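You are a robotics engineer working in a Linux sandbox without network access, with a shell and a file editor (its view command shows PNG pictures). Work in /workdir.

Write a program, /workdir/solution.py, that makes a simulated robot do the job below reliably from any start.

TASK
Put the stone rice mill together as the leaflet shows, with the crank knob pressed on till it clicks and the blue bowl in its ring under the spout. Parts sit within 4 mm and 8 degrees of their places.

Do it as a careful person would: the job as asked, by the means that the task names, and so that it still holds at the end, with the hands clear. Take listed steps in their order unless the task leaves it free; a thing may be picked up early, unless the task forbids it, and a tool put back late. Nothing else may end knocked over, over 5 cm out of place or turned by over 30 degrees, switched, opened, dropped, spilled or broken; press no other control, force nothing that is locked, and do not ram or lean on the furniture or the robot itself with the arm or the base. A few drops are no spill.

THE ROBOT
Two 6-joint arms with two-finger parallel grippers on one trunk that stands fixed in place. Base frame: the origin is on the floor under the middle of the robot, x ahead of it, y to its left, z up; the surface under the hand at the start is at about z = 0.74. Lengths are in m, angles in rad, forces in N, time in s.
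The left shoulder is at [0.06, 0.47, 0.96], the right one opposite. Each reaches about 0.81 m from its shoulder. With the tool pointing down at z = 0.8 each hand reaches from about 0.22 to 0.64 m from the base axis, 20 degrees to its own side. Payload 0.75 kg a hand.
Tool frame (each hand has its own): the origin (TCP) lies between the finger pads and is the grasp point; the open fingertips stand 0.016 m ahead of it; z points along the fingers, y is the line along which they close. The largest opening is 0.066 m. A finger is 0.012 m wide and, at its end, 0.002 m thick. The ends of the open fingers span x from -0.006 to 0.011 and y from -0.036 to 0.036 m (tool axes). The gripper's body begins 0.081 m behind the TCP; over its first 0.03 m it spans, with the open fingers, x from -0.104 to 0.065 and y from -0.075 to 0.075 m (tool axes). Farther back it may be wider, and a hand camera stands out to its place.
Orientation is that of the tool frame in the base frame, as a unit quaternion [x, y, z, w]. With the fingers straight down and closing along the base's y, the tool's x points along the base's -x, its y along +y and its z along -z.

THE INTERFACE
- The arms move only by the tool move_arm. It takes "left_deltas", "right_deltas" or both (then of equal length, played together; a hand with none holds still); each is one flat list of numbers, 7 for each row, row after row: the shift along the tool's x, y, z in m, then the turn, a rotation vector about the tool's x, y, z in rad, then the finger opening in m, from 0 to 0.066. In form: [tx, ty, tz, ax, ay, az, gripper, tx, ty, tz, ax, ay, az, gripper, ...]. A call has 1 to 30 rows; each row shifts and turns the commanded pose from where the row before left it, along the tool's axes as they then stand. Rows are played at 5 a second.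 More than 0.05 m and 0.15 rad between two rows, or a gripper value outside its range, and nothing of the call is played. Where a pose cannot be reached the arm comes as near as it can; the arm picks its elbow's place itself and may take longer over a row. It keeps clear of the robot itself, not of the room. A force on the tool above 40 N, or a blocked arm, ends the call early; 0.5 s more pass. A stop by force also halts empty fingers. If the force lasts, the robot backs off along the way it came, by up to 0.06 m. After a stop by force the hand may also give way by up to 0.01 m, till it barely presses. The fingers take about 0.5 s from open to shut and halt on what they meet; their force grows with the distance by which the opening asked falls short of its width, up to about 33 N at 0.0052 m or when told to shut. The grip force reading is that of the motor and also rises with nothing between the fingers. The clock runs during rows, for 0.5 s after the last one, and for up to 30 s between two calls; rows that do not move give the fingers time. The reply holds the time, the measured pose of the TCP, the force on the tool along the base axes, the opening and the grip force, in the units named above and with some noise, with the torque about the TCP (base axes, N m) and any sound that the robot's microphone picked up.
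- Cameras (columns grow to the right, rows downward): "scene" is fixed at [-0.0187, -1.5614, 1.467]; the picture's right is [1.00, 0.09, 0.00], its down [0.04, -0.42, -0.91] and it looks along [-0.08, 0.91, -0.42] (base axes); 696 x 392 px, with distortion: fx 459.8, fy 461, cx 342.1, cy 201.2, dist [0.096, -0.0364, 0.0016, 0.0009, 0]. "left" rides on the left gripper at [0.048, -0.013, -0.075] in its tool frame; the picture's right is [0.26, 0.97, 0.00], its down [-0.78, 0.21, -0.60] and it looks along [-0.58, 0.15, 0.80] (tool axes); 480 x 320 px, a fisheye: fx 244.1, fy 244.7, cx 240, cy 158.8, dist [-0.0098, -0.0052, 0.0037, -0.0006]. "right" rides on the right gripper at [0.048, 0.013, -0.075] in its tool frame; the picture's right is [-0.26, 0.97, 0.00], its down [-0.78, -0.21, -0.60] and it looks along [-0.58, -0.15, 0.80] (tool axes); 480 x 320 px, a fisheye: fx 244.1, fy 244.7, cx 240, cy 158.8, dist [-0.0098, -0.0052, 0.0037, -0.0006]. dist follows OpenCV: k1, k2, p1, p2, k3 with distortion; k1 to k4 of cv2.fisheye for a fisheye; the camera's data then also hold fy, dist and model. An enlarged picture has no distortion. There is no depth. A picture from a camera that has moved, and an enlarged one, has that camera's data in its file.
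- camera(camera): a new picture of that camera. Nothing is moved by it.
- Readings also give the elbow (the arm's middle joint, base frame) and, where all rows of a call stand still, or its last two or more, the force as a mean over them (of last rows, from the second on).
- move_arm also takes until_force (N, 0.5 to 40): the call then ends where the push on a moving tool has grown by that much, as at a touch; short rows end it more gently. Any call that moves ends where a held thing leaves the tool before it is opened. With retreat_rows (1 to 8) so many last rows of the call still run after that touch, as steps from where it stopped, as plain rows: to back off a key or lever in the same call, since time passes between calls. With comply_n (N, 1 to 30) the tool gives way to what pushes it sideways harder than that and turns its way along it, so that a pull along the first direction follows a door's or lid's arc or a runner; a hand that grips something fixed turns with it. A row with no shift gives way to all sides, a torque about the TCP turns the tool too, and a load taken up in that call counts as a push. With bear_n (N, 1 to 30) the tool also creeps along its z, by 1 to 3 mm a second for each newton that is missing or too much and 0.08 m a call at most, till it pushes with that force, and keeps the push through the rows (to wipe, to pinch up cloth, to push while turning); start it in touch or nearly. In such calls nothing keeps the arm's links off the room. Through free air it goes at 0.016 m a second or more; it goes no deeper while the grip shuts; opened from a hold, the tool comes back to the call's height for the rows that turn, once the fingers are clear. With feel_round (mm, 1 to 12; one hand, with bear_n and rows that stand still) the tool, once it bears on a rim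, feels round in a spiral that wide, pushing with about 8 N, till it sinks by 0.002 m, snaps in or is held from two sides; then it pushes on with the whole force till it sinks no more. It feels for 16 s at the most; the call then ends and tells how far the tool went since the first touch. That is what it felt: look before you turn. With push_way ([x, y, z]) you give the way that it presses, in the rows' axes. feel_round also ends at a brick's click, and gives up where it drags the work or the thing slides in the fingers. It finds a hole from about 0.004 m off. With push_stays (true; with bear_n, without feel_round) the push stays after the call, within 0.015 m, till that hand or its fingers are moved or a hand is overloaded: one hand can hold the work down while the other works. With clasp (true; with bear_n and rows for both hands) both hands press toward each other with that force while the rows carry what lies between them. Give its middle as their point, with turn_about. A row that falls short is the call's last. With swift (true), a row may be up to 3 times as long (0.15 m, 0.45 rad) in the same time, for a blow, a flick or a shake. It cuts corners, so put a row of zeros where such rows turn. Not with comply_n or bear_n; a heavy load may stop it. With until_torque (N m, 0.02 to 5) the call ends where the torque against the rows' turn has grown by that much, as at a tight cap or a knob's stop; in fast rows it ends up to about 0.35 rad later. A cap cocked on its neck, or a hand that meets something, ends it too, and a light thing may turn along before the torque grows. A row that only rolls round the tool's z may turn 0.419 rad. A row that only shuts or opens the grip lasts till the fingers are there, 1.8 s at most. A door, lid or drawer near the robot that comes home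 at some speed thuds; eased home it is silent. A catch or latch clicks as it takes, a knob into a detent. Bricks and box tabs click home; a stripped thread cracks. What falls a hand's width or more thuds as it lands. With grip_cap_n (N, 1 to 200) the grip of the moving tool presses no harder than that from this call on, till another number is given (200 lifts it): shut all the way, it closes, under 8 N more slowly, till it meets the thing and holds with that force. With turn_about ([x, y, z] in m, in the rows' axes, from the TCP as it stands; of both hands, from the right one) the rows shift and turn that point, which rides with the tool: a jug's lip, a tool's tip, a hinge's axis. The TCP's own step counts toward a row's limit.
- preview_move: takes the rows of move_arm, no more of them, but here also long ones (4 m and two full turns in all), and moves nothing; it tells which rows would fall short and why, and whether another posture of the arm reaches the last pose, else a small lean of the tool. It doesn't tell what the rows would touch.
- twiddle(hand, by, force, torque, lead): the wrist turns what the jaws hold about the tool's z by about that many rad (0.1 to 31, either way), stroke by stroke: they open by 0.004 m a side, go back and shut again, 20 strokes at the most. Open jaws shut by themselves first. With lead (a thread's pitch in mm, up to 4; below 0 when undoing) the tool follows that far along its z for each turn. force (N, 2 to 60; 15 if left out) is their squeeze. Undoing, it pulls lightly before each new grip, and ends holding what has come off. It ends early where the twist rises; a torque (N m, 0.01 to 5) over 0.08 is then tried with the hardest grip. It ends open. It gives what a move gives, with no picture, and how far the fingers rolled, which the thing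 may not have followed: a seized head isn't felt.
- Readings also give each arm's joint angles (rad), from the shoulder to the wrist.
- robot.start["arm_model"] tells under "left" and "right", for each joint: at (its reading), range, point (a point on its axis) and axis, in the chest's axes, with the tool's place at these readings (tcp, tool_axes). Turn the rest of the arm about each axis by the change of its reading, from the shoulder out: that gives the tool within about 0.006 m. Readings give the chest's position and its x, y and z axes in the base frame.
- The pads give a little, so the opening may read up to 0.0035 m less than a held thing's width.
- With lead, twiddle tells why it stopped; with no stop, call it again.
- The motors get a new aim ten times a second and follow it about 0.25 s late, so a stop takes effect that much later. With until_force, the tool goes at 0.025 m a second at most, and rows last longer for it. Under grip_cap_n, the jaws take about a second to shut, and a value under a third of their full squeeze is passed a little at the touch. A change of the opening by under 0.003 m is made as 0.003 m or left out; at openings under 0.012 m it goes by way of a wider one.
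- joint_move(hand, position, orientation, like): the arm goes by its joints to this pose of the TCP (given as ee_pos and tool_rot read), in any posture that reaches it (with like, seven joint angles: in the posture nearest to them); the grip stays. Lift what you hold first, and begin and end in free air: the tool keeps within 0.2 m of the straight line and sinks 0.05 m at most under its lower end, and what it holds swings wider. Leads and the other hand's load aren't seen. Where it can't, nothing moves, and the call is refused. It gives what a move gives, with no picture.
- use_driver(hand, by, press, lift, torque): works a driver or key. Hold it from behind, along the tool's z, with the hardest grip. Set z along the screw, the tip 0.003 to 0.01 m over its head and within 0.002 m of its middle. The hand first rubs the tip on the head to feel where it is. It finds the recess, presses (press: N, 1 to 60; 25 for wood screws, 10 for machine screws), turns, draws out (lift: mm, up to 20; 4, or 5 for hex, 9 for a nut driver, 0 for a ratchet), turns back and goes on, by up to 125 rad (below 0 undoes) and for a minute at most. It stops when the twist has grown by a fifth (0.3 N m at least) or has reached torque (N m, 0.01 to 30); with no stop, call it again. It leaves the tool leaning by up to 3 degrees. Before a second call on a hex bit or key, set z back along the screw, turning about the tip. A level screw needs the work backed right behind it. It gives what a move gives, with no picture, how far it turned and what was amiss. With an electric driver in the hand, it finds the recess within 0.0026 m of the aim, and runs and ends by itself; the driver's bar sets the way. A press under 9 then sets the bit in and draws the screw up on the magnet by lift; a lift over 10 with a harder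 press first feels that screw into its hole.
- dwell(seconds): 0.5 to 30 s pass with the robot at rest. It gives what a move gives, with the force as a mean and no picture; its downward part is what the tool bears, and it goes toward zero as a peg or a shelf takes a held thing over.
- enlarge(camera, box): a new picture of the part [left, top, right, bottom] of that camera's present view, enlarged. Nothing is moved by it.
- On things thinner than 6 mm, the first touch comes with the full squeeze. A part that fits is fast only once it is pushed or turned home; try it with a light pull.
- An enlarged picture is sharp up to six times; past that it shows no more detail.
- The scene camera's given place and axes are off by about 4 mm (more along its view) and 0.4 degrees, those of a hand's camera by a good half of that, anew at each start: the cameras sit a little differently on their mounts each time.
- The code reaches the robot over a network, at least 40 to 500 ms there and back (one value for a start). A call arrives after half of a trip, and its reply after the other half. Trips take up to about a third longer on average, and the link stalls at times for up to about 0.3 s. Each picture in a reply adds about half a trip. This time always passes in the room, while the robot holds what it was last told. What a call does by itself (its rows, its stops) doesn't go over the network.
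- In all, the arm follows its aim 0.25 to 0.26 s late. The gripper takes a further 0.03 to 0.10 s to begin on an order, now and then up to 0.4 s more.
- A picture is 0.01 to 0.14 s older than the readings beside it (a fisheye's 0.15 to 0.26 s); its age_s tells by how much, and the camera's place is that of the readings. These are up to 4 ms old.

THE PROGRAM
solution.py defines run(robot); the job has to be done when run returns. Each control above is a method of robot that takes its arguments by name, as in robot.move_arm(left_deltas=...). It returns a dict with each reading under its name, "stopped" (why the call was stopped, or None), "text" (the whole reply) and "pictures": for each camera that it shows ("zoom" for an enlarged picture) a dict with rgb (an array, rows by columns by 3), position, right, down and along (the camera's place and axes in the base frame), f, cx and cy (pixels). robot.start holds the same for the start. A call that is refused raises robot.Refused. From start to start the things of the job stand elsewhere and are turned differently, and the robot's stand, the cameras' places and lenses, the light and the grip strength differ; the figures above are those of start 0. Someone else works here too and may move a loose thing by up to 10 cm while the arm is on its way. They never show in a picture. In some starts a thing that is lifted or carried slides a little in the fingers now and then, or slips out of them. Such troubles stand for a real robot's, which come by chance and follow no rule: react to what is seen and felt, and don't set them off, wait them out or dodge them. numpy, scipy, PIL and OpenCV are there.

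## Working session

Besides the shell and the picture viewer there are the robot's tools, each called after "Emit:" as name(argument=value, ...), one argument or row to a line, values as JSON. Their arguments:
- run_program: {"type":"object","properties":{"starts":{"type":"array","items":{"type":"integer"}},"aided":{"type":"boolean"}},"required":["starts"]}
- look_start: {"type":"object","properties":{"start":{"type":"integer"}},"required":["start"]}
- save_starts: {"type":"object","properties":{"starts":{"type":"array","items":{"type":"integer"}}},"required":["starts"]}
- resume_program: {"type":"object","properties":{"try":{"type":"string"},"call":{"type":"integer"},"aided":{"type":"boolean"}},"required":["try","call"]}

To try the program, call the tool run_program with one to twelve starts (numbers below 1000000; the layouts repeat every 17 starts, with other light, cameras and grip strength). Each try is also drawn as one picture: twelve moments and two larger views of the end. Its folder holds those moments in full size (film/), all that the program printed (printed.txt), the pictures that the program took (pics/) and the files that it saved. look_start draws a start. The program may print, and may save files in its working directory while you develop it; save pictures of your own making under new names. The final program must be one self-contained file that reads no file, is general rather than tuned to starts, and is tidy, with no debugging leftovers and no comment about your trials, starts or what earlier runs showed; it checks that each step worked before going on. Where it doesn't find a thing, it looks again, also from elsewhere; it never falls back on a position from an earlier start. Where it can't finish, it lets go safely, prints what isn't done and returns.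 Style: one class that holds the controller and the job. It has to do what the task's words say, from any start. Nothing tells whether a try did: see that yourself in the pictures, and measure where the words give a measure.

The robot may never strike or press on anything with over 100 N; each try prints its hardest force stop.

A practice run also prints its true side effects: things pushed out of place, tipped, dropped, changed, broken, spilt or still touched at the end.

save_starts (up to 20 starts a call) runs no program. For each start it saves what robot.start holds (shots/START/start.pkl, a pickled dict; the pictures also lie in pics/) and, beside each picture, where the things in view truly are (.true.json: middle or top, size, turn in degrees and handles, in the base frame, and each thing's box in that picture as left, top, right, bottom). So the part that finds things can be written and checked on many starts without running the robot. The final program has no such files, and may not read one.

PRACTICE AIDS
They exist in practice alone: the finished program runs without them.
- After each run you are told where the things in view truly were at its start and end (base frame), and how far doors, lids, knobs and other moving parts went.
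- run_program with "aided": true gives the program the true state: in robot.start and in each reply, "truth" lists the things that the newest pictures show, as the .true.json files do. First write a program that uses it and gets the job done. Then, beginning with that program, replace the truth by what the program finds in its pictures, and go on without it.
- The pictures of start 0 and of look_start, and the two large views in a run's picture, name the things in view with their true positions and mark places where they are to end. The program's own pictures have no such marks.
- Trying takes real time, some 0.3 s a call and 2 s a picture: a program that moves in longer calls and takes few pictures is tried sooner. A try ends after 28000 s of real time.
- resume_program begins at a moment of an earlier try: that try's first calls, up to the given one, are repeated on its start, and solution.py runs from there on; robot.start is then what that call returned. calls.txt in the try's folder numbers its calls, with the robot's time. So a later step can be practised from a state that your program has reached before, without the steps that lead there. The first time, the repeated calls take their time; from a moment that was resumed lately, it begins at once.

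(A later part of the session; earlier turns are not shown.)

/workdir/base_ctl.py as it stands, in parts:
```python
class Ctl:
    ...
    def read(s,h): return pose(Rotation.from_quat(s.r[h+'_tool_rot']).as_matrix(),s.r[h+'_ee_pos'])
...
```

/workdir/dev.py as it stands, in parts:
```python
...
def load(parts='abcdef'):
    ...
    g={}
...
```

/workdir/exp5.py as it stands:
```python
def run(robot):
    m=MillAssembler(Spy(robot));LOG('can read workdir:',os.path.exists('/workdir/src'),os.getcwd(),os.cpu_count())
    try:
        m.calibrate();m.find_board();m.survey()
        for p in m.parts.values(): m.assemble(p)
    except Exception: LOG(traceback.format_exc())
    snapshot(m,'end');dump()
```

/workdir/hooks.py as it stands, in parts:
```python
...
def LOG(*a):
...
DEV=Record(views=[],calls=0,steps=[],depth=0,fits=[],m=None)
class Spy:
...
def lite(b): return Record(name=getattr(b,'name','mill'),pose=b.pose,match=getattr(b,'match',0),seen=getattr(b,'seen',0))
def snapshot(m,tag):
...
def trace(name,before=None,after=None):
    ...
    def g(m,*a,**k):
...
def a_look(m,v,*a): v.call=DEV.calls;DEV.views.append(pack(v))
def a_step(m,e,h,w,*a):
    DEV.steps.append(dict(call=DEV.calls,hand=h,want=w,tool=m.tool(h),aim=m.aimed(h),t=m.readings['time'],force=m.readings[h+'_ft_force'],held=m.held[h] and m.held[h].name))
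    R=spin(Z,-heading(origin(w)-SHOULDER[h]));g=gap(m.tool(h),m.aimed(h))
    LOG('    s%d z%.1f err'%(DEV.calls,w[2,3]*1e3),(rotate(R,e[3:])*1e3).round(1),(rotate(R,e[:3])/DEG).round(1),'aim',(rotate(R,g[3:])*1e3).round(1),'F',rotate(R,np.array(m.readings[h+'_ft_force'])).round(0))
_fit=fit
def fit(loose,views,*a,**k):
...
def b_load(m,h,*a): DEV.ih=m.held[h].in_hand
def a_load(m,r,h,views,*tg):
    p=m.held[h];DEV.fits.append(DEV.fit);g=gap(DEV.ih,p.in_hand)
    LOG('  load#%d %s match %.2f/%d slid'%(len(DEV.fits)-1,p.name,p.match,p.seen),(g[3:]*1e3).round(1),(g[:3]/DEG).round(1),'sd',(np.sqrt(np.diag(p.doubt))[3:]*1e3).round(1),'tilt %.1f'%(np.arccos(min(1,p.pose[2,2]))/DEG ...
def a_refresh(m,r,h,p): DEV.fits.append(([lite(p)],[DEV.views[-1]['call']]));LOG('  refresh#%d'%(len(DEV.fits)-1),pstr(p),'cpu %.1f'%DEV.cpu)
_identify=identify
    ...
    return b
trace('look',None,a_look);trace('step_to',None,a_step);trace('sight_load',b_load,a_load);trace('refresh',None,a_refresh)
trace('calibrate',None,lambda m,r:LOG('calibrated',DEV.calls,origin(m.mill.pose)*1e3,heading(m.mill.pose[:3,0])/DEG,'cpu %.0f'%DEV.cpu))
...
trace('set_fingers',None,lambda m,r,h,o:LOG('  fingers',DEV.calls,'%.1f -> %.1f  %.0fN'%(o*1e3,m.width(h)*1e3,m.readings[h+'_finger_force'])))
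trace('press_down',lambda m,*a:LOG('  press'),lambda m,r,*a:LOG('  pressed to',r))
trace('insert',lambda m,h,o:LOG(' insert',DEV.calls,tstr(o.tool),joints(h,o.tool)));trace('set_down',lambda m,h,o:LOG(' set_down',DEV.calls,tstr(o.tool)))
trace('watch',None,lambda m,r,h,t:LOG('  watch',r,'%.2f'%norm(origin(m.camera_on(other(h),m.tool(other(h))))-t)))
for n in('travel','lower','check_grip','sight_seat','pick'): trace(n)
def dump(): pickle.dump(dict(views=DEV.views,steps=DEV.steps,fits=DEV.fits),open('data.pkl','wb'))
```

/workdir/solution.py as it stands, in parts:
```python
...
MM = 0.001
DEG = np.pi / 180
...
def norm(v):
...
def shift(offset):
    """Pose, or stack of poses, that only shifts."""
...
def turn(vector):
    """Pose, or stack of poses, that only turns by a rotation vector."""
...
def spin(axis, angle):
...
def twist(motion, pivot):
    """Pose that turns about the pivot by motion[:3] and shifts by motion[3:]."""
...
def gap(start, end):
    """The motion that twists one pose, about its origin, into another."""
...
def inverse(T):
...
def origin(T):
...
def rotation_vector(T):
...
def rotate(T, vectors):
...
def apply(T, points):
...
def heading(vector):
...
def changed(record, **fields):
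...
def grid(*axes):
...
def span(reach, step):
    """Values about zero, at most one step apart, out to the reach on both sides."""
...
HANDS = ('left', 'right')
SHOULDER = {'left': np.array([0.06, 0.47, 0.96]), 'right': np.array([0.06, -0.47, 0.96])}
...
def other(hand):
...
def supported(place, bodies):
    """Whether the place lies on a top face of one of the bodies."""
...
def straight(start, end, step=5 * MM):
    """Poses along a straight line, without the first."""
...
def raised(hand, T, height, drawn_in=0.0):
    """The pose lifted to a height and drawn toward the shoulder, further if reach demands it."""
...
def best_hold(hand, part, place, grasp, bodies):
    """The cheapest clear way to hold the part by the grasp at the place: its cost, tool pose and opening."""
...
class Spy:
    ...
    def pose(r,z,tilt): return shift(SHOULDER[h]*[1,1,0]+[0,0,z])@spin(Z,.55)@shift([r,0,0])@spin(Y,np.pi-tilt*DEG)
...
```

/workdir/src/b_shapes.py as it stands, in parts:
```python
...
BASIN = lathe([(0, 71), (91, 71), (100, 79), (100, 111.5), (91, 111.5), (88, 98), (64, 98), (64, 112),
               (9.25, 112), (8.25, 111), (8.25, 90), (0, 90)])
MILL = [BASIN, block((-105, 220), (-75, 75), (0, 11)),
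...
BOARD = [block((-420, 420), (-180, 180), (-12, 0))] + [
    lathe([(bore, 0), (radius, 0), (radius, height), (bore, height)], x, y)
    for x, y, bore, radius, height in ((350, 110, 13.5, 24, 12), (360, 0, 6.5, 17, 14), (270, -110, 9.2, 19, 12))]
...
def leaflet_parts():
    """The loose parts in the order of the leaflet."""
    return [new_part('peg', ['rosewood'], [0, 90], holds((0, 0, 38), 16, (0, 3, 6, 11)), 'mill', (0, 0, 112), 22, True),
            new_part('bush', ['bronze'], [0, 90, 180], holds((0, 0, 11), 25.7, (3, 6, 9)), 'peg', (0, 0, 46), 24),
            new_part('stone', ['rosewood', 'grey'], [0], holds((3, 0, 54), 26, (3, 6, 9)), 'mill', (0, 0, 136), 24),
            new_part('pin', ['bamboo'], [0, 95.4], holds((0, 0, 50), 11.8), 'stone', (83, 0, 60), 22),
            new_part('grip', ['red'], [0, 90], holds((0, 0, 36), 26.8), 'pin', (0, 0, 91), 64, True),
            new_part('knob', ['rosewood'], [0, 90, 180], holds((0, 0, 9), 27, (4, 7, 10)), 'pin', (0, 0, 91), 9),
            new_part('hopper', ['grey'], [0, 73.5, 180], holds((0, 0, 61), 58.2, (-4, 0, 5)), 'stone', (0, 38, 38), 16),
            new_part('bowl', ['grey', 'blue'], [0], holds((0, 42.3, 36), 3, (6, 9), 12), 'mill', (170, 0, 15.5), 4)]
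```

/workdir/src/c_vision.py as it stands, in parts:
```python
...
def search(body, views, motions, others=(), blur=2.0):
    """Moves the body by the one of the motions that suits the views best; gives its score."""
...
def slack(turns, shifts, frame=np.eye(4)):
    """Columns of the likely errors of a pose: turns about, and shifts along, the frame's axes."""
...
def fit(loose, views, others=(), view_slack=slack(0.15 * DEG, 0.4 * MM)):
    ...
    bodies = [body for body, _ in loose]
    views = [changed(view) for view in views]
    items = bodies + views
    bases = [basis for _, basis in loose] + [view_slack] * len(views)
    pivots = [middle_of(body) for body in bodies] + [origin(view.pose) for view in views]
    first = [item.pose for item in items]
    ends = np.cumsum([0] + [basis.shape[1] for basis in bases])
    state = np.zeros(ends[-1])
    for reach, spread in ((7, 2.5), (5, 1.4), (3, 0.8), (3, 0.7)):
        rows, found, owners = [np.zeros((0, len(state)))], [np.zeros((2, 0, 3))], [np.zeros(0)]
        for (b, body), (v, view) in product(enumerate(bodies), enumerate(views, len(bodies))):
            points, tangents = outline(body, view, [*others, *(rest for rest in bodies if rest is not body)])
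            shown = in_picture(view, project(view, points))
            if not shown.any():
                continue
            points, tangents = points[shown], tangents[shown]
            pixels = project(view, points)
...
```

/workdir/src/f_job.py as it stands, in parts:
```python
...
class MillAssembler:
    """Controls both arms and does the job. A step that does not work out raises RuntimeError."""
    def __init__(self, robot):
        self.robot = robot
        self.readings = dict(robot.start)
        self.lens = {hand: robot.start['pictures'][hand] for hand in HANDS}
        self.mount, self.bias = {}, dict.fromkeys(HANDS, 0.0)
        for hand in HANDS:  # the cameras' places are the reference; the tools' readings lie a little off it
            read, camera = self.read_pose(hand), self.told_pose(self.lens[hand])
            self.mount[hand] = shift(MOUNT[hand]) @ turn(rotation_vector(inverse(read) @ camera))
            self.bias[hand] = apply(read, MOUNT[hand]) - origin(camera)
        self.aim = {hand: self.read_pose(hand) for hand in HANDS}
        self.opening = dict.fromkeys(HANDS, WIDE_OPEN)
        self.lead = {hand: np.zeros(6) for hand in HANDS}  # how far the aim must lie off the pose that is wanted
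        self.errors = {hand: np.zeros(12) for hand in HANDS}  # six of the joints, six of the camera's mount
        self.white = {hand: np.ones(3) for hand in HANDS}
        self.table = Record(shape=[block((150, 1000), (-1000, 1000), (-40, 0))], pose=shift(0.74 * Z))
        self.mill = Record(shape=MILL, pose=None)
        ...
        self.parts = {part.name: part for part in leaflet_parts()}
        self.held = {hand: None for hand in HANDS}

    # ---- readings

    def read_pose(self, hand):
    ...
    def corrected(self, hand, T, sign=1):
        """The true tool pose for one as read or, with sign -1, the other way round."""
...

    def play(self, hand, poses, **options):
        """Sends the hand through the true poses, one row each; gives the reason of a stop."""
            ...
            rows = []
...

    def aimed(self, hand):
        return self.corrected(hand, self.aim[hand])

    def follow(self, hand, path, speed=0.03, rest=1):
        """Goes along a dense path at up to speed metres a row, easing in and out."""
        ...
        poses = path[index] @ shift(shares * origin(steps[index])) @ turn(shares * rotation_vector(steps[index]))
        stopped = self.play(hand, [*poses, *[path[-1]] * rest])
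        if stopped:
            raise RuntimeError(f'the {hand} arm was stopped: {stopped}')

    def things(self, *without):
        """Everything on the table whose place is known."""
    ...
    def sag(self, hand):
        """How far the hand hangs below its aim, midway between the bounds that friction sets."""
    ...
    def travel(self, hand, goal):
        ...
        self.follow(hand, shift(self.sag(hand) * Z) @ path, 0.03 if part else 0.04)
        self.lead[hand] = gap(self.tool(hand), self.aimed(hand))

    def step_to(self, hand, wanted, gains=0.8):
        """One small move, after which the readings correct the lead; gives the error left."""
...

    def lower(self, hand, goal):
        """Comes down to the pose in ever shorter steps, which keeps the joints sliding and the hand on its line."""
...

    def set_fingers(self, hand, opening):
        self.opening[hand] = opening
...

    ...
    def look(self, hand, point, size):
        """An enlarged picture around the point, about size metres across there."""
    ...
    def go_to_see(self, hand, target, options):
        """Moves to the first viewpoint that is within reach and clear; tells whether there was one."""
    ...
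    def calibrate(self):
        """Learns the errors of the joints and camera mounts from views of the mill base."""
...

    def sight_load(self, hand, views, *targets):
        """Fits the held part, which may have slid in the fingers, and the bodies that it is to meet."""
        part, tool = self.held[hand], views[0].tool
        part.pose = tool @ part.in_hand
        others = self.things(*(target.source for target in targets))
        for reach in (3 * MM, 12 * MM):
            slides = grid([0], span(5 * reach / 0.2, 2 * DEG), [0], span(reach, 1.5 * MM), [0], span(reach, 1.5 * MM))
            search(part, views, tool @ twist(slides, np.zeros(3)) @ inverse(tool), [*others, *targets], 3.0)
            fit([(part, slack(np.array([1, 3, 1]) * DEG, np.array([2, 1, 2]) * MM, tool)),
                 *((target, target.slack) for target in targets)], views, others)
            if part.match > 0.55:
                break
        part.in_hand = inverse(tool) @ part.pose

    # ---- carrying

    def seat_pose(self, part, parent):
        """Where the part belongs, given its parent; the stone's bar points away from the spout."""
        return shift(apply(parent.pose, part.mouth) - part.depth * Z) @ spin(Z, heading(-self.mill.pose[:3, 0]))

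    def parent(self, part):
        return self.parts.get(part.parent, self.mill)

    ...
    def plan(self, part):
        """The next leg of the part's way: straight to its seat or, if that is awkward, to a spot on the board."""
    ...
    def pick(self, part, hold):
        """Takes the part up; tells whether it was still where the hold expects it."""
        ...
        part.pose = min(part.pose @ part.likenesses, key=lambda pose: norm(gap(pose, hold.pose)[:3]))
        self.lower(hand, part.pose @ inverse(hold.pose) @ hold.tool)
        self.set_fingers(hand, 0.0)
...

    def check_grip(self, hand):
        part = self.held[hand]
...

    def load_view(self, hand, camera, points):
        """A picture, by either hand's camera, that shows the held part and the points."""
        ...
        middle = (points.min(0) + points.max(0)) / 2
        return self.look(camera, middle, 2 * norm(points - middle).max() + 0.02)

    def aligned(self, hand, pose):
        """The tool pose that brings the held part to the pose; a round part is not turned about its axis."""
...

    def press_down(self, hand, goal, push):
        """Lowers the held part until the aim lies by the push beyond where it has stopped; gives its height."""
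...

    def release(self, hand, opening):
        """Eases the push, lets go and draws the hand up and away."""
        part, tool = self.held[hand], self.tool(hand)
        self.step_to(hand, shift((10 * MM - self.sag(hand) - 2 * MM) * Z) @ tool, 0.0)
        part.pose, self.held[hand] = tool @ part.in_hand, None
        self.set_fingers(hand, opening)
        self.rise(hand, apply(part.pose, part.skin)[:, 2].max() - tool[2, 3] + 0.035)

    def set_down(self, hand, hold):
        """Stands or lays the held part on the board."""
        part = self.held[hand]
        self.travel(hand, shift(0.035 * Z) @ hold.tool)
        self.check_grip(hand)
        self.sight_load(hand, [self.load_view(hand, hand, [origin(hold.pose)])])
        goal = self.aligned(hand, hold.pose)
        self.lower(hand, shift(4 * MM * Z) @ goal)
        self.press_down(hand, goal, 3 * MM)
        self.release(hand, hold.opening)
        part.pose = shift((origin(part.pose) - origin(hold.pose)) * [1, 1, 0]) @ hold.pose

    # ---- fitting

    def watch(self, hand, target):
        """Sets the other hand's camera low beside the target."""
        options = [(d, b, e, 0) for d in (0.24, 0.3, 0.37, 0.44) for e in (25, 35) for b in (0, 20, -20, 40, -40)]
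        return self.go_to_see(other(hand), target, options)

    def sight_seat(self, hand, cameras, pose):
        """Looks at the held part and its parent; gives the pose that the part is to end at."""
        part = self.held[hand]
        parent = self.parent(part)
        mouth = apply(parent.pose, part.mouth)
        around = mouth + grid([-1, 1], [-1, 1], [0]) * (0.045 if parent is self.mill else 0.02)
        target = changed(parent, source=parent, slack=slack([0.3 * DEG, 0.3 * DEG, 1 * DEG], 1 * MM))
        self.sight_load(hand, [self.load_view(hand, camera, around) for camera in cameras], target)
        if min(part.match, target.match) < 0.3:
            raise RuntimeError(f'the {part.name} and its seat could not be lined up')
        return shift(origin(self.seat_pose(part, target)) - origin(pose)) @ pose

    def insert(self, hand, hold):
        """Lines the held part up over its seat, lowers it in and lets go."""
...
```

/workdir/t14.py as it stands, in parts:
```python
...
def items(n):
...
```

View /workdir/start0/pics/000_scene.png

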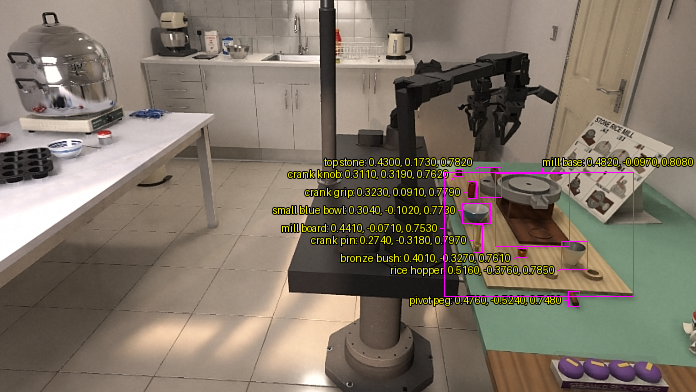

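```bash
cd /workdir && cp -r src src_c3
python3 - <<'E'
import re
s=open('src/f_job.py').read()
def cut(a,b,new):
    global s
    i=s.index(a);j=s.index(b,i) if b else len(s);s=s[:i]+new+s[j:]
s=s.replace("        self.lead = {hand: np.zeros(6) for hand in HANDS}  # how far the aim must lie off the pose that is wanted\n","")
cut('    def play(','    def aimed(','''    def play(self, hand, poses):
        """Sends the hand through the true poses, one row each."""
        aims = self.corrected(hand, np.array(poses), -1)
        for first in range(0, len(aims), 30):
            rows = []
            for aim in aims[first:first + 30]:
                step = inverse(self.aim[hand]) @ aim
                motion = np.r_[origin(step), rotation_vector(step)]
                motion = (motion / max(1, norm(motion[:3]) / 0.049, norm(motion[3:]) / 0.148)).round(6)
                self.aim[hand] = self.aim[hand] @ shift(motion[:3]) @ turn(motion[3:])
                rows += [*motion.tolist(), self.opening[hand]]
            self.readings.update(self.robot.move_arm(**{hand + '_deltas': rows}))
            self.clicked |= 'click' in self.readings['text'].lower()
            if self.readings['stopped']:
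                self.aim[hand] = self.read_pose(hand)
                raise RuntimeError(f"the {hand} arm was stopped: {self.readings['stopped']}")

''')
s=s.replace("        self.held = {hand: None for hand in HANDS}\n","        self.held = {hand: None for hand in HANDS}\n        self.clicked = False\n")
s=s.replace('''        stopped = self.play(hand, [*poses, *[path[-1]] * rest])
        if stopped:
            raise RuntimeError(f'the {hand} arm was stopped: {stopped}')
''','''        self.play(hand, [*poses, path[-1]])
''').replace("speed=0.03, rest=1","speed")
s=s.replace("        self.lead[hand] = gap(self.tool(hand), self.aimed(hand))\n","")
cut('    def step_to(','    def set_fingers(','''    def miss(self, hand, goal):
        """The motion that is left until the tool is at the goal, and the point that it is about: the held part's foot."""
        point = shift(origin(self.held[hand].in_hand) if self.held[hand] else np.zeros(3))
        return gap(self.tool(hand) @ point, goal @ point), origin(self.aimed(hand) @ point)

    def steer(self, hand, goal, advance, gain=0.7, way=-Z):
        """One small step along the way that also makes up for the error across it; gives the distance left."""
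        error, pivot = self.miss(hand, goal)
        across = error[3:] - (error[3:] @ way) * way
        motion = np.r_[0.45 * gain * error[:3], gain * across + advance * way]
        self.play(hand, [twist(motion, pivot) @ self.aimed(hand)])
        return self.miss(hand, goal)[0][3:] @ way

    def approach(self, hand, goal, way=-Z):
        """Comes to the pose in ever shorter steps, which keeps the joints sliding and the hand on its line."""
        left = self.miss(hand, goal)[0][3:] @ way
        while left > 0.7 * MM:
            left = self.steer(hand, goal, np.clip((left - 5 * MM) / 2, 1.5 * MM, 9 * MM), way=way)
            if (origin(self.aimed(hand)) - origin(self.tool(hand)) - self.sag(hand) * Z) @ way > 26 * MM:
                raise RuntimeError(f'the {hand} hand met something on its way')

    def press(self, hand, goal, push, gain=0.0):
        """Goes on down until the tool has fallen behind its aim by the push; gives its height over the goal."""
        left, behind = -self.miss(hand, goal)[0][5], 0.0
        while behind < push and left > -6 * MM:
            step = np.clip(left / 6, 2 * MM, 4 * MM)
            before, left = left, self.steer(hand, goal, step, gain)
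            behind = max(0.0, behind + 0.8 * step - (before - left))
        return left

    def wiggle(self, hand, radius):
        """Circles the aim sideways, which frees a part that sticks."""
        angles = np.arange(1, 17) * np.pi / 3
        radii = radius * np.minimum(np.minimum(np.arange(1, 17), np.arange(15, -1, -1)) / 4, 1)
        self.play(hand, shift(np.c_[radii * np.cos(angles), radii * np.sin(angles), 0 * radii]) @ self.aimed(hand))

    def rise(self, hand, height):
        """Goes straight up by at least the height."""
        start = self.aimed(hand)
        self.follow(hand, straight(start, raised(hand, start, self.tool(hand)[2, 3] + self.sag(hand) + height + 0.01)), 0.012)

''')
cut('    def sight_load(','    # ---- carrying','''    def sight_load(self, hand, views, *targets):
        """Fits the held part, which may have slid in the fingers, and the bodies that it is to meet."""
        part, tool = self.held[hand], views[0].tool
        others = self.things(*(target.source for target in targets))
        trials = []
        for reach in (0, 4 * MM, 14 * MM):
            load, *rest = trial = [changed(part, pose=tool @ part.in_hand), *map(changed, targets)]
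            if reach:
                slides = grid([0], span(reach / 0.035, 2 * DEG), [0], span(reach, 1.5 * MM), [0], span(reach, 1.5 * MM))
                search(load, views, tool @ twist(slides, np.zeros(3)) @ inverse(tool), [*others, *rest], 4.0)
            for _ in range(2):
                fit([(load, slack(np.array([1, 3, 1]) * DEG, np.array([2, 1, 2]) * MM, tool)),
                     *((target, target.slack) for target in rest)], views, others)
            trials.append(trial)
            if load.match > (0.6 if reach else 0.75):
                break
        load, *rest = max(trials, key=lambda trial: trial[0].match)
        part.pose, part.match, part.in_hand = load.pose, load.match, inverse(tool) @ load.pose
        return rest

''')
cut('        self.lower(hand, part.pose @ inverse(hold.pose) @ hold.tool)','    def check_grip(','''        self.approach(hand, part.pose @ inverse(hold.pose) @ hold.tool)
        self.set_fingers(hand, 0.0)
        planned = inverse(hold.tool) @ hold.pose
        off = inverse(self.tool(hand)) @ part.pose @ inverse(planned)
        slide = np.r_[rotation_vector(off), origin(off)] * [0, 1, 0, 1, 0, 1]  # the fingers take out the rest
        part.in_hand, self.held[hand] = twist(slide, np.zeros(3)) @ planned, part
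        self.check_grip(hand)
        self.rise(hand, 0.03)
        self.check_grip(hand)
        return True

''')
s=s.replace("return self.look(camera, middle, 2 * norm(points - middle).max() + 0.02)","return self.look(camera, middle, max(0.11, 2 * norm(points - middle).max() + 0.02))")
cut('    def press_down(',None,'''    def release(self, hand, opening):
        """Lets go and draws the hand up and away."""
        part, tool = self.held[hand], self.tool(hand)
        self.play(hand, [shift(4 * MM * Z) @ self.aimed(hand)])
        part.pose, self.held[hand] = tool @ part.in_hand, None
        self.set_fingers(hand, opening)
        self.rise(hand, apply(part.pose, part.skin)[:, 2].max() - tool[2, 3] + 0.03)

    def watch(self, hand, target):
        """Sets the other hand's camera low beside the target; gives the hands whose cameras now see it."""
        options = [(d, b, e, 0) for d in (0.24, 0.3, 0.37, 0.44, 0.52) for e in (25, 35) for b in (0, 20, -20, 40, -40)]
        return [hand, other(hand)] if self.go_to_see(other(hand), target, options) else [hand]

    def set_down(self, hand, hold):
        """Stands or lays the held part on the board."""
        part = self.held[hand]
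        self.travel(hand, shift(0.04 * Z) @ hold.tool)
        cameras = self.watch(hand, origin(hold.pose) + 0.04 * Z)
        self.check_grip(hand)
        self.sight_load(hand, [self.load_view(hand, camera, np.zeros((0, 3))) for camera in cameras])
        goal = self.aligned(hand, hold.pose)
        self.approach(hand, shift(4 * MM * Z) @ goal)
        self.press(hand, goal, self.sag(hand) - 2 * MM)
        self.release(hand, hold.opening)
        part.pose = shift((origin(part.pose) - origin(hold.pose)) * [1, 1, 0]) @ hold.pose

    # ---- fitting

    def sight_seat(self, hand, cameras, pose):
        """Looks at the held part and its parent; gives the tool pose at which the part is seated."""
        part = self.held[hand]
        parent = self.parent(part)
        around = apply(parent.pose, part.mouth) + grid([-1, 1], [-1, 1], [0]) * (0.045 if parent is self.mill else 0.02)
        self.check_grip(hand)
        target, = self.sight_load(hand, [self.load_view(hand, camera, around) for camera in cameras],
                                  changed(parent, source=parent, slack=slack([0.3 * DEG, 0.3 * DEG, 1 * DEG], 1 * MM)))
        if min(part.match, target.match) < 0.3:
            raise RuntimeError(f'the {part.name} and its seat could not be lined up')
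        return self.aligned(hand, shift(origin(self.seat_pose(part, target)) - origin(pose)) @ pose)

    def insert(self, hand, hold):
        """Lines the held part up over its seat, lowers it in and lets go."""
        part = self.held[hand]
        self.travel(hand, shift((part.depth + 0.035) * Z) @ hold.tool)
        cameras = self.watch(hand, origin(hold.pose) + part.depth * Z)
        for _ in range(3):
            goal = self.sight_seat(hand, cameras, hold.pose)
            self.approach(hand, shift((part.depth + 12 * MM) * Z) @ goal)
            goal = self.sight_seat(hand, cameras, hold.pose)
            self.approach(hand, shift((part.depth - 0.5 * MM) * Z) @ goal)
            left, tries = self.press(hand, goal, 3 * MM), 0
            while left > 2 * MM and tries < 3:
                before = left
                self.wiggle(hand, (2 + tries) * MM)
                left = self.press(hand, goal, 1.5 * MM)
                tries = 0 if left < before - 2 * MM else tries + 1
            goal = self.sight_seat(hand, cameras, hold.pose)
            if -self.miss(hand, goal)[0][5] < 2 * MM:
                self.press(hand, goal, self.sag(hand) - 4 * MM)
                self.release(hand, hold.opening)
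                part.seated = True
                return
            self.rise(hand, part.depth - left + 0.03)
        raise RuntimeError(f'the {part.name} did not go in')

    def assemble(self, part):
        while not part.seated:
            leg = self.plan(part)
            hand = leg.hold.hand
            if self.pick(part, leg.hold):
                hold = best_hold(hand, part, leg.place, inverse(leg.hold.pose) @ leg.hold.tool, self.things())
                (self.insert if leg.place.seat else self.set_down)(hand, hold)
''')
open('src/f_job.py','w').write(s)
b=open('src/b_shapes.py').read()
b=b.replace("'mill', (0, 0, 112), 22, True)","'mill', (0, 0, 112), 24, True)").replace("'peg', (0, 0, 46), 24)","'peg', (0, 0, 46), 22)").replace("'mill', (0, 0, 136), 24)","'mill', (0, 0, 130), 18)").replace("(8.25, 90), (0, 90)","(8.25, 88), (0, 88)")
open('src/b_shapes.py','w').write(b)
c=open('src/c_vision.py').read()
c=c.replace("((7, 2.5), (5, 1.4), (3, 0.8), (3, 0.7))","((8, 3.0), (5, 1.5), (3, 0.8), (3, 0.7))")
open('src/c_vision.py','w').write(c)

h=open('hooks.py').read()
i=h.index('def a_step');j=h.index('_fit=fit')
h=h[:i]+'''def a_step(m,r,h,w,adv=0,*a,**k):
    e=m.miss(h,w)[0]
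    DEV.steps.append(dict(call=DEV.calls,hand=h,want=w,tool=m.tool(h),aim=m.aimed(h),t=m.readings['time'],force=m.readings[h+'_ft_force'],held=m.held[h] and m.held[h].name))
    R=spin(Z,-heading(origin(w)-SHOULDER[h]));g=gap(m.tool(h),m.aimed(h))
    LOG('    s%d err'%DEV.calls,(rotate(R,e[3:])*1e3).round(1),(rotate(R,e[:3])/DEG).round(1),'aim',(rotate(R,g[3:])*1e3).round(1),'F',rotate(R,np.array(m.readings[h+'_ft_force'])).round(0))
'''+h[j:]
i=h.index('def a_load');j=h.index('def a_refresh')
h=h[:i]+'''def a_load(m,r,h,views,*tg):
    p=m.held[h];DEV.fits.append(([lite(b) for b in(p,*r)],[v.call for v in views]));g=gap(DEV.ih,p.in_hand)
    LOG('  load#%d c%d %s %.2f slid'%(len(DEV.fits)-1,DEV.calls,p.name,p.match),(g[3:]*1e3).round(1),(g[:3]/DEG).round(1),'tilt %.1f'%(np.arccos(min(1,p.pose[2,2]))/DEG),*[x for t in r for x in('| tgt %.2f/%d'%(t.match,t.seen),((apply(t.pose,p.mouth)-apply(t.source.pose,p.mouth))*1e3).round(1),'rel',((origin(p.pose)-apply(t.pose,p.mouth))*1e3).round(1))],'cpu %.1f'%DEV.cpu)
'''+h[j:]
h=h.replace("trace('step_to',None,a_step)","trace('steer',None,a_step)")
h=h.replace("trace('press_down',lambda m,*a:LOG('  press'),lambda m,r,*a:LOG('  pressed to',r))","trace('press',lambda m,*a:LOG('    press'),lambda m,r,*a:LOG('  pressed c%d to %.1f'%(DEV.calls,r*1e3)));trace('wiggle',lambda m,h,r:LOG('  wiggle %.1f'%(r*1e3)))\ntrace('approach',None,lambda m,r,h,g,*a,**k:LOG('  approached c%d'%DEV.calls,(m.miss(h,g)[0][3:]*1e3).round(1)))")
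h=h.replace("'travel','lower'","'travel'").replace("LOG('  watch',r,","LOG('  watch',len(r),")
h+='''
def fake_survey(m):
    T={};exec(open('/workdir/truth_dev.py').read(),T);tr={t['name']:t for t in T['TRUTH'][int(os.getcwd().split('start')[-1].split('/')[0])%17]}
    N={'peg':'pivot peg','bush':'bronze bush','stone':'top stone','pin':'crank pin','grip':'crank grip','knob':'crank knob','hopper':'rice hopper','bowl':'small blue bowl'}
    t=tr['mill base'];G=m.mill.pose@inverse(shift([*t['centre'][:2],0.752])@spin(Z,t['yaw']*DEG)@shift([-0.0575,0,0]))
    b=tr['mill board'];board=Record(shape=BOARD,pose=shift([*b['centre'][:2],.752])@spin(Z,b['yaw']*DEG));m.board.pose=m.leaflet.pose=G@board.pose
    for n,p in m.parts.items():
        t=tr[N[n]];tilt=t['tilt'] if t['tilt']>5 else 0;rest=min(p.rests,key=lambda r:abs(np.arccos(r[2,2])/DEG-tilt))
        c=np.array(t['centre']);c[2]=.752 if supported(c*[1,1,0]+.752*Z,[board]) else .74
        if n=='hopper' and tilt: t=dict(t,yaw=-90)
        p.pose=G@shift(c)@spin(Z,(t['yaw']-90*(tilt>0))*DEG)@rest@shift([-0.0175*(n=='stone'),0,0]);p.score=1.0
'''
open('hooks.py','w').write(h)
open('exp5.py','w').write('''def run(robot):
    m=MillAssembler(Spy(robot))
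    try:
        m.calibrate();fake_survey(m)
        for p in m.parts.values(): m.assemble(p)
    except Exception: LOG(traceback.format_exc())
    snapshot(m,'end');dump()
''')
E
cat src/*.py hooks.py exp5.py > solution.py && python3 -c "import solution"
```

```text
(no output)
```

Emit:
run_program(
  starts=[12,3,6],
)

```text
start 12: the program ran to its end; ended at 258 s after 161 calls; force stops 1, the hardest at 40 N; side effects: mill runner is still touched; picture: runs/015_start12/film.png
truly, at the start (base frame, m): mill base middle [0.544, -0.107, 0.808], turned -90.0 degrees; pivot peg middle [0.521, -0.371, 0.775], turned 101.0 degrees; bronze bush middle [0.394, -0.113, 0.761], turned 50.0 degrees; top stone middle [0.579, 0.213, 0.782], turned -34.0 degrees; crank pin middle [0.327, -0.363, 0.797], turned 124.0 degrees; crank grip middle [0.424, 0.116, 0.779], turned 86.0 degrees; rice hopper middle [0.677, -0.343, 0.785], turned 106.0 degrees; small blue bowl middle [0.353, -0.25, 0.773], turned 126.0 degrees; crank knob middle [0.437, 0.241, 0.762], turned 150.0 degrees; mill board middle [0.504, -0.079, 0.753], turned -90.0 degrees
truly, at the end (base frame, m): mill base middle [0.544, -0.107, 0.808], turned -90.0 degrees; bronze bush middle [0.544, -0.049, 0.873], turned 91.0 degrees; top stone middle [0.503, 0.248, 0.782], turned -34.0 degrees; crank pin middle [0.327, -0.363, 0.797], turned 124.0 degrees; crank grip middle [0.424, 0.116, 0.779], turned 86.0 degrees; rice hopper middle [0.677, -0.343, 0.785], turned 106.0 degrees; small blue bowl middle [0.353, -0.25, 0.773], turned 126.0 degrees; crank knob middle [0.404, 0.244, 0.762], turned -177.0 degrees; mill board middle [0.504, -0.079, 0.753], turned -90.0 degrees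; mill leaflet middle [0.852, 0.14, 0.873], turned -92.0 degrees

start 3: the program ran to its end; ended at 284 s after 165 calls; force stops 1, the hardest at 40 N; side effects: mill runner is still touched; mill runner does not stay where it was left; picture: runs/015_start3/film.png
truly, at the start (base frame, m): mill base middle [0.534, -0.09, 0.808], turned -92.0 degrees; pivot peg middle [0.491, -0.275, 0.775], turned -26.0 degrees; bronze bush middle [0.401, -0.402, 0.761], turned -110.0 degrees; top stone middle [0.499, 0.164, 0.782], turned -11.0 degrees; crank pin middle [0.429, -0.295, 0.797], turned -77.0 degrees; crank grip middle [0.351, 0.154, 0.779], turned 26.0 degrees; rice hopper middle [0.578, -0.344, 0.785], turned -124.0 degrees; small blue bowl middle [0.342, -0.172, 0.773], turned -121.0 degrees; crank knob middle [0.332, 0.227, 0.762], turned -29.0 degrees; mill board middle [0.495, -0.061, 0.753], turned -92.0 degrees
truly, at the end (base frame, m): mill base middle [0.534, -0.09, 0.808], turned -92.0 degrees; bronze bush middle [0.537, -0.033, 0.873], turned 163.0 degrees; top stone middle [0.471, 0.186, 0.814], turned -11.0 degrees; crank pin middle [0.429, -0.295, 0.797], turned -77.0 degrees; crank grip middle [0.351, 0.154, 0.779], turned 26.0 degrees; rice hopper middle [0.578, -0.344, 0.785], turned -124.0 degrees; small blue bowl middle [0.342, -0.172, 0.773], turned -121.0 degrees; crank knob middle [0.332, 0.227, 0.762], turned -29.0 degrees; mill board middle [0.495, -0.061, 0.753], turned -92.0 degrees; mill leaflet middle [0.879, 0.206, 0.873], turned -98.0 degrees

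start 6: the program ran to its end; ended at 278 s after 205 calls; force stops 1, the hardest at 40 N; side effects: mill runner is still touched; mill runner does not stay where it was left; picture: runs/015_start6/film.png
truly, at the start (base frame, m): mill base middle [0.533, 0.054, 0.808], turned -89.0 degrees; pivot peg middle [0.349, 0.104, 0.775], turned 2.0 degrees; bronze bush middle [0.543, -0.186, 0.761], turned 163.0 degrees; top stone middle [0.562, 0.378, 0.782], turned -98.0 degrees; crank pin middle [0.417, -0.325, 0.797], turned -3.0 degrees; crank grip middle [0.423, 0.376, 0.779], turned 95.0 degrees; rice hopper middle [0.692, -0.184, 0.773], turned 109.0 degrees; small blue bowl middle [0.337, 0.005, 0.773], turned -2.0 degrees; crank knob middle [0.429, 0.435, 0.762], turned -15.0 degrees; mill board middle [0.492, 0.08, 0.753], turned -89.0 degrees
truly, at the end (base frame, m): mill base middle [0.533, 0.054, 0.808], turned -89.0 degrees; pivot peg middle [0.532, 0.111, 0.863], turned 9.0 degrees; top stone middle [0.526, 0.381, 0.807], turned -98.0 degrees; crank pin middle [0.417, -0.325, 0.797], turned -3.0 degrees; crank grip middle [0.423, 0.375, 0.779], turned 95.0 degrees; rice hopper middle [0.692, -0.184, 0.773], turned 109.0 degrees; small blue bowl middle [0.337, 0.005, 0.773], turned -2.0 degrees; crank knob middle [0.429, 0.435, 0.762], turned -15.0 degrees; mill board middle [0.492, 0.08, 0.753], turned -89.0 degrees; mill leaflet middle [0.891, 0.335, 0.873], turned -100.0 degrees; purple puto pack middle [0.496, -0.635, 0.762], turned 3.0 degrees; brown batter cup middle [0.686, 0.505, 0.437], turned -90.0 degrees
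```

```bash
cd /workdir && for s in 12 3 6; do echo == $s; grep -v '^    ' runs/015_start$s/log.txt | grep -v '^  File' | cut -c1-170; done
```

```text
== 12
calibrated 38 [546.04 -52.06 751.9 ] -90.02079071463272 cpu 25
SNAP 38 peg
PLAN peg right cost 2.8 25 seat t=86 cpu 0.5
  refresh#0 peg 1.00 [ 522.5 -373.9  774.8] t0 y56 cpu 0.3
  approached c47 [ 2.2  0.1 -0.6]
  fingers 48 0.0 -> 14.5  33N
 insert 49 25 [ 0.7   0.83  0.93  0.04  0.96 -0.1 ]
  watch 2 0.30
  load#1 c53 peg 0.89 slid [-0.3 -0.4 -0.2] [ 0.9  0.1 -0.4] tilt 1.3 | tgt 0.78/908 [ 0.  -0.2  1. ] rel [-3.8 -1.8 26.9] cpu 0.6
  approached c57 [0.6 0.8 2.9]
  load#2 c59 peg 0.89 slid [ 0.1  0.  -0.1] [-0.1  0.   0. ] tilt 0.8 | tgt 0.79/912 [ 0.  -0.4  0.9] rel [-0.4 -0.5  9.2] cpu 0.5
  approached c64 [0.4 0.6 2. ]
  pressed c69 to 13.9
  wiggle 2.0
  pressed c71 to 10.6
  wiggle 2.0
  pressed c76 to 6.0
  wiggle 2.0
  pressed c78 to 5.2
  wiggle 3.0
  pressed c83 to -0.1
  load#3 c85 peg 0.86 slid [ 0.8  0.4 -0.4] [-0.4  1.1  0.2] tilt 0.5 | tgt 0.72/863 [ 0.  -0.1  0.7] rel [  0.    0.  -24.2] cpu 0.5
  pressed c86 to 0.1
  fingers 88 40.0 -> 39.6  0N
SNAP 89 bush
PLAN bush right cost 3.1 25 seat t=156 cpu 1.0
  refresh#4 bush 1.00 [ 396.  -115.6  761.7] t0 y5 cpu 0.3
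  approached c105 [ 0.4  0.6 -0.1]
  fingers 106 0.0 -> 24.8  33N
 insert 107 25 [ 0.7   0.82  0.94  0.05  0.95 -0.11]
  watch 2 0.30
  load#5 c111 bush 0.79 slid [-0.2  0.   0.7] [ 0.2 -0.3 -0.1] tilt 1.0 | tgt 0.87/129 [ 0.5  0.5 -1.1] rel [-3.9 -2.5 29.5] cpu 0.2
  approached c116 [ 0.2  0.1 -0.5]
  load#6 c118 bush 0.80 slid [ 0.1 -0.1  0.3] [ 0.2  0.1 -0.1] tilt 0.6 | tgt 0.86/113 [ 0.7  0.7 -0.9] rel [-0.2 -0.3 11.9] cpu 0.2
  approached c124 [-1.1  1.2  0.1]
  pressed c127 to 16.5
  wiggle 2.0
  pressed c129 to 11.8
  wiggle 2.0
  pressed c131 to 10.3
  wiggle 3.0
  pressed c133 to 5.5
  wiggle 2.0
  pressed c135 to 3.3
  wiggle 2.0
  pressed c140 to 0.3
  load#7 c142 bush 0.85 slid [ 0.7  0.6 -1.3] [ 0.2  0.6 -0.1] tilt 0.4 | tgt 0.86/63 [-0.5  0.6  0.2] rel [ -0.   -0.4 -22. ] cpu 0.2
  pressed c143 to 0.1
  fingers 145 49.7 -> 49.9  0N
SNAP 146 stone
PLAN stone left cost 5.5 5 [0.37 0.02 0.75] t=235 cpu 0.8
  refresh#8 stone 1.00 [566.2 220.2 771.2] t0 y-34 cpu 0.7
  approached c158 [1.8 0.1 0.6]
  fingers 159 0.0 -> 25.8  33N
 set_down 160 5
  STOP stopped in row 6 (left hand): the force on the tool passed its limit at 40 N (the readings are from after the stop); the commanded pose is now the measured one
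  RAISE travel the left arm was stopped: stopped in row 6 (left hand): the force on the tool passed its limit at 40 N (the readings are from after the stop); the commande
Traceback (most recent call last):
RuntimeError: the left arm was stopped: stopped in row 6 (left hand): the force on the tool passed its limit at 40 N (the readings are from after the stop); the commanded

SNAP 161 end
== 3
calibrated 38 [541.14 -31.65 752.38] -92.02409342793061 cpu 26
SNAP 38 peg
PLAN peg right cost 2.9 30 seat t=90 cpu 1.0
  refresh#0 peg 1.00 [ 496.4 -274.7  775.7] t0 y139 cpu 0.2
  approached c51 [1.5 0.  1.5]
  fingers 52 0.0 -> 14.4  33N
 insert 53 30 [ 0.74  0.8   0.99  0.01  0.82 -0.02]
  watch 2 0.30
  load#1 c57 peg 0.87 slid [-0.1 -0.5 -0.4] [ 0.6  0.4 -0.3] tilt 2.0 | tgt 0.78/919 [0.1 0.1 0.7] rel [-1.7 -4.2 31.4] cpu 0.4
  approached c62 [1.7 0.2 4.9]
  load#2 c64 peg 0.88 slid [ 0.1 -0.2 -0.1] [ 0.2 -0.1 -0.1] tilt 0.7 | tgt 0.77/897 [-0.2 -0.1  0.6] rel [-1.7 -0.3  6.6] cpu 0.4
  approached c72 [ 0.4  0.4 -0.4]
  pressed c73 to 24.2
  wiggle 2.0
  pressed c75 to 20.7
  wiggle 2.0
  pressed c78 to 14.5
  wiggle 2.0
  pressed c80 to 10.9
  wiggle 2.0
  pressed c82 to 9.0
  wiggle 3.0
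  pressed c84 to 5.1
  wiggle 2.0
  pressed c86 to 4.3
  wiggle 3.0
  pressed c88 to 4.0
  wiggle 4.0
  pressed c90 to 0.9
  load#3 c92 peg 0.85 slid [-0.2  0.2  0.2] [ 0.2 -0.8 -0.1] tilt 1.0 | tgt 0.68/822 [-0.2  0.1  0.8] rel [  0.4  -0.  -23.3] cpu 0.5
  pressed c93 to 0.7
  fingers 95 40.0 -> 39.5  0N
SNAP 96 bush
PLAN bush right cost 3.2 30 seat t=185 cpu 0.9
  refresh#4 bush 1.00 [ 407.8 -401.8  761.6] t0 y130 cpu 0.2
  approached c110 [2.4 0.2 0.8]
  fingers 111 0.0 -> 24.3  33N
 insert 112 30 [ 0.74  0.79  1.01  0.01  0.82 -0.02]
  watch 2 0.30
  load#5 c116 bush 0.77 slid [ 0.8 -0.   3.8] [ 0.  -0.4 -0. ] tilt 1.2 | tgt 0.83/131 [ 1.   0.9 -1.5] rel [-1.9 -3.5 28.2] cpu 0.3
  approached c120 [1.5 0.3 1.8]
  load#6 c122 bush 0.81 slid [-0.2 -0.4  0.7] [ 0.1 -0.3 -0. ] tilt 0.5 | tgt 0.84/111 [ 1.3  0.9 -2. ] rel [-1.3 -0.2  9.9] cpu 0.3
  approached c131 [0.3 0.7 1. ]
  pressed c137 to 10.9
  wiggle 2.0
  pressed c139 to 3.1
  wiggle 2.0
  pressed c141 to 0.9
  load#7 c143 bush 0.85 slid [ 0.9  1.  -1.8] [ 0.3  0.7 -0.2] tilt 1.0 | tgt 0.82/58 [ 0.5  0.  -0.3] rel [ -0.2  -0.1 -22. ] cpu 0.3
  pressed c144 to 0.1
  fingers 146 49.7 -> 49.4  0N
SNAP 147 stone
PLAN stone left cost 5.4 0 [0.36 0.05 0.75] t=258 cpu 0.7
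  refresh#8 stone 1.00 [488.1 168.4 771.2] t0 y-11 cpu 0.6
  approached c162 [ 1.  -0.8  1.6]
  fingers 163 0.0 -> 25.8  34N
 set_down 164 0
  STOP stopped in row 6 (left hand): the force on the tool passed its limit at 40 N (the readings are from after the stop); the commanded pose is now the measured one
  RAISE travel the left arm was stopped: stopped in row 6 (left hand): the force on the tool passed its limit at 40 N (the readings are from after the stop); the commande
Traceback (most recent call last):
RuntimeError: the left arm was stopped: stopped in row 6 (left hand): the force on the tool passed its limit at 40 N (the readings are from after the stop); the commanded

SNAP 165 end
== 6
calibrated 38 [533.82 109.55 752.3 ] -88.72705560897465 cpu 27
SNAP 38 peg
PLAN peg left cost 2.1 15 seat t=83 cpu 0.9
  refresh#0 peg 1.00 [353.  101.  775.9] t0 y-58 cpu 0.2
  approached c50 [ 1.4 -2.7  0.2]
  fingers 51 0.0 -> 14.5  27N
 insert 52 15 [-0.64  0.76  1.01 -0.04  1.12  0.13]
  watch 2 0.30
  load#1 c56 peg 0.88 slid [ 0.1  0.9 -0.3] [ 0.6 -0.3 -0.1] tilt 0.8 | tgt 0.78/954 [-0.   0.6  0.3] rel [-1.1 -0.5 31.5] cpu 0.5
  approached c63 [-1.2 -1.1  0.5]
  load#2 c65 peg 0.86 slid [0.  0.2 0.1] [ 0.1  0.  -0. ] tilt 0.1 | tgt 0.79/929 [0.1 0.7 0.6] rel [ 1.1  0.8 11.7] cpu 0.5
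  approached c72 [ 1.1 -0.3  1.7]
  pressed c85 to -0.6
  load#3 c87 peg 0.86 slid [ 0.5 -0.2 -0.3] [ 0.   0.6 -0. ] tilt 0.3 | tgt 0.74/791 [0.4 0.5 0.5] rel [  0.2  -0.4 -24.1] cpu 0.4
  pressed c89 to -1.8
  fingers 91 40.0 -> 39.6  0N
SNAP 92 bush
PLAN bush right cost 5.5 5 [ 0.37 -0.1   0.75] t=140 cpu 1.4
  refresh#4 bush 1.00 [ 544.6 -187.6  763.7] t0 y28 cpu 0.2
  approached c105 [1.9 0.7 2.3]
  fingers 106 0.0 -> 25.1  27N
 set_down 107 5
  watch 2 0.25
  load#5 c111 bush 0.81 slid [-0.5 -1.2 -0.5] [ 0.7  0.2 -0. ] tilt 0.9 cpu 0.2
  approached c120 [0.7 2.6 0.6]
  pressed c123 to 1.6
  fingers 125 49.7 -> 49.9  0N
SNAP 126 bush
PLAN bush left cost 3.5 25 seat t=180 cpu 1.7
  refresh#6 bush 1.00 [ 371.2 -105.   762.1] t0 y-60 cpu 0.2
  approached c140 [ 0.1 -0.3  0.2]
  fingers 141 0.0 -> 24.4  27N
 insert 142 25 [-0.63  0.65  1.26 -0.08  0.8   0.18]
  watch 2 0.30
  load#7 c146 bush 0.82 slid [-1.   2.   1.7] [ 0.  -0.4 -0.1] tilt 2.0 | tgt 0.90/115 [-0.   1.4  0.5] rel [ 0.4 -0.2 15.1] cpu 0.2
  approached c148 [0.7 0.2 0.7]
  load#8 c150 bush 0.81 slid [ 0.3 -0.  -0.4] [ 0.   0.3 -0. ] tilt 1.3 | tgt 0.87/112 [-0.6  1.6  0.7] rel [-0.5 -0.3 11.5] cpu 0.2
  approached c169 [ 0.4 -0.8  4. ]
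  pressed c171 to 16.7
  wiggle 2.0
  pressed c174 to 10.7
  wiggle 2.0
  pressed c177 to 6.7
  wiggle 2.0
  pressed c179 to 3.2
  wiggle 2.0
  pressed c182 to 1.2
  load#9 c184 bush 0.87 slid [-0.2 -0.6  0.3] [ 0.1 -0.2 -0.1] tilt 0.5 | tgt 0.85/62 [-0.7  0.6  1.2] rel [  0.3  -0.5 -21.1] cpu 0.2
  pressed c185 to 0.3
  fingers 187 49.7 -> 49.5  0N
SNAP 188 stone
PLAN stone left cost 2.7 25 seat t=253 cpu 0.2
  refresh#10 stone 1.00 [564.1 392.2 771.5] t0 y-98 cpu 0.4
  approached c202 [ 0.1 -0.4  0.3]
  fingers 203 0.0 -> 26.0  27N
 insert 204 25 [-0.52  0.74  0.94 -0.39  1.24  1.11]
  STOP stopped in row 6 (left hand): the force on the tool passed its limit at 40 N (the readings are from after the stop); the commanded pose is now the measured one
  RAISE travel the left arm was stopped: stopped in row 6 (left hand): the force on the tool passed its limit at 40 N (the readings are from after the stop); the commande
Traceback (most recent call last):
RuntimeError: the left arm was stopped: stopped in row 6 (left hand): the force on the tool passed its limit at 40 N (the readings are from after the stop); the commanded

SNAP 205 end
```

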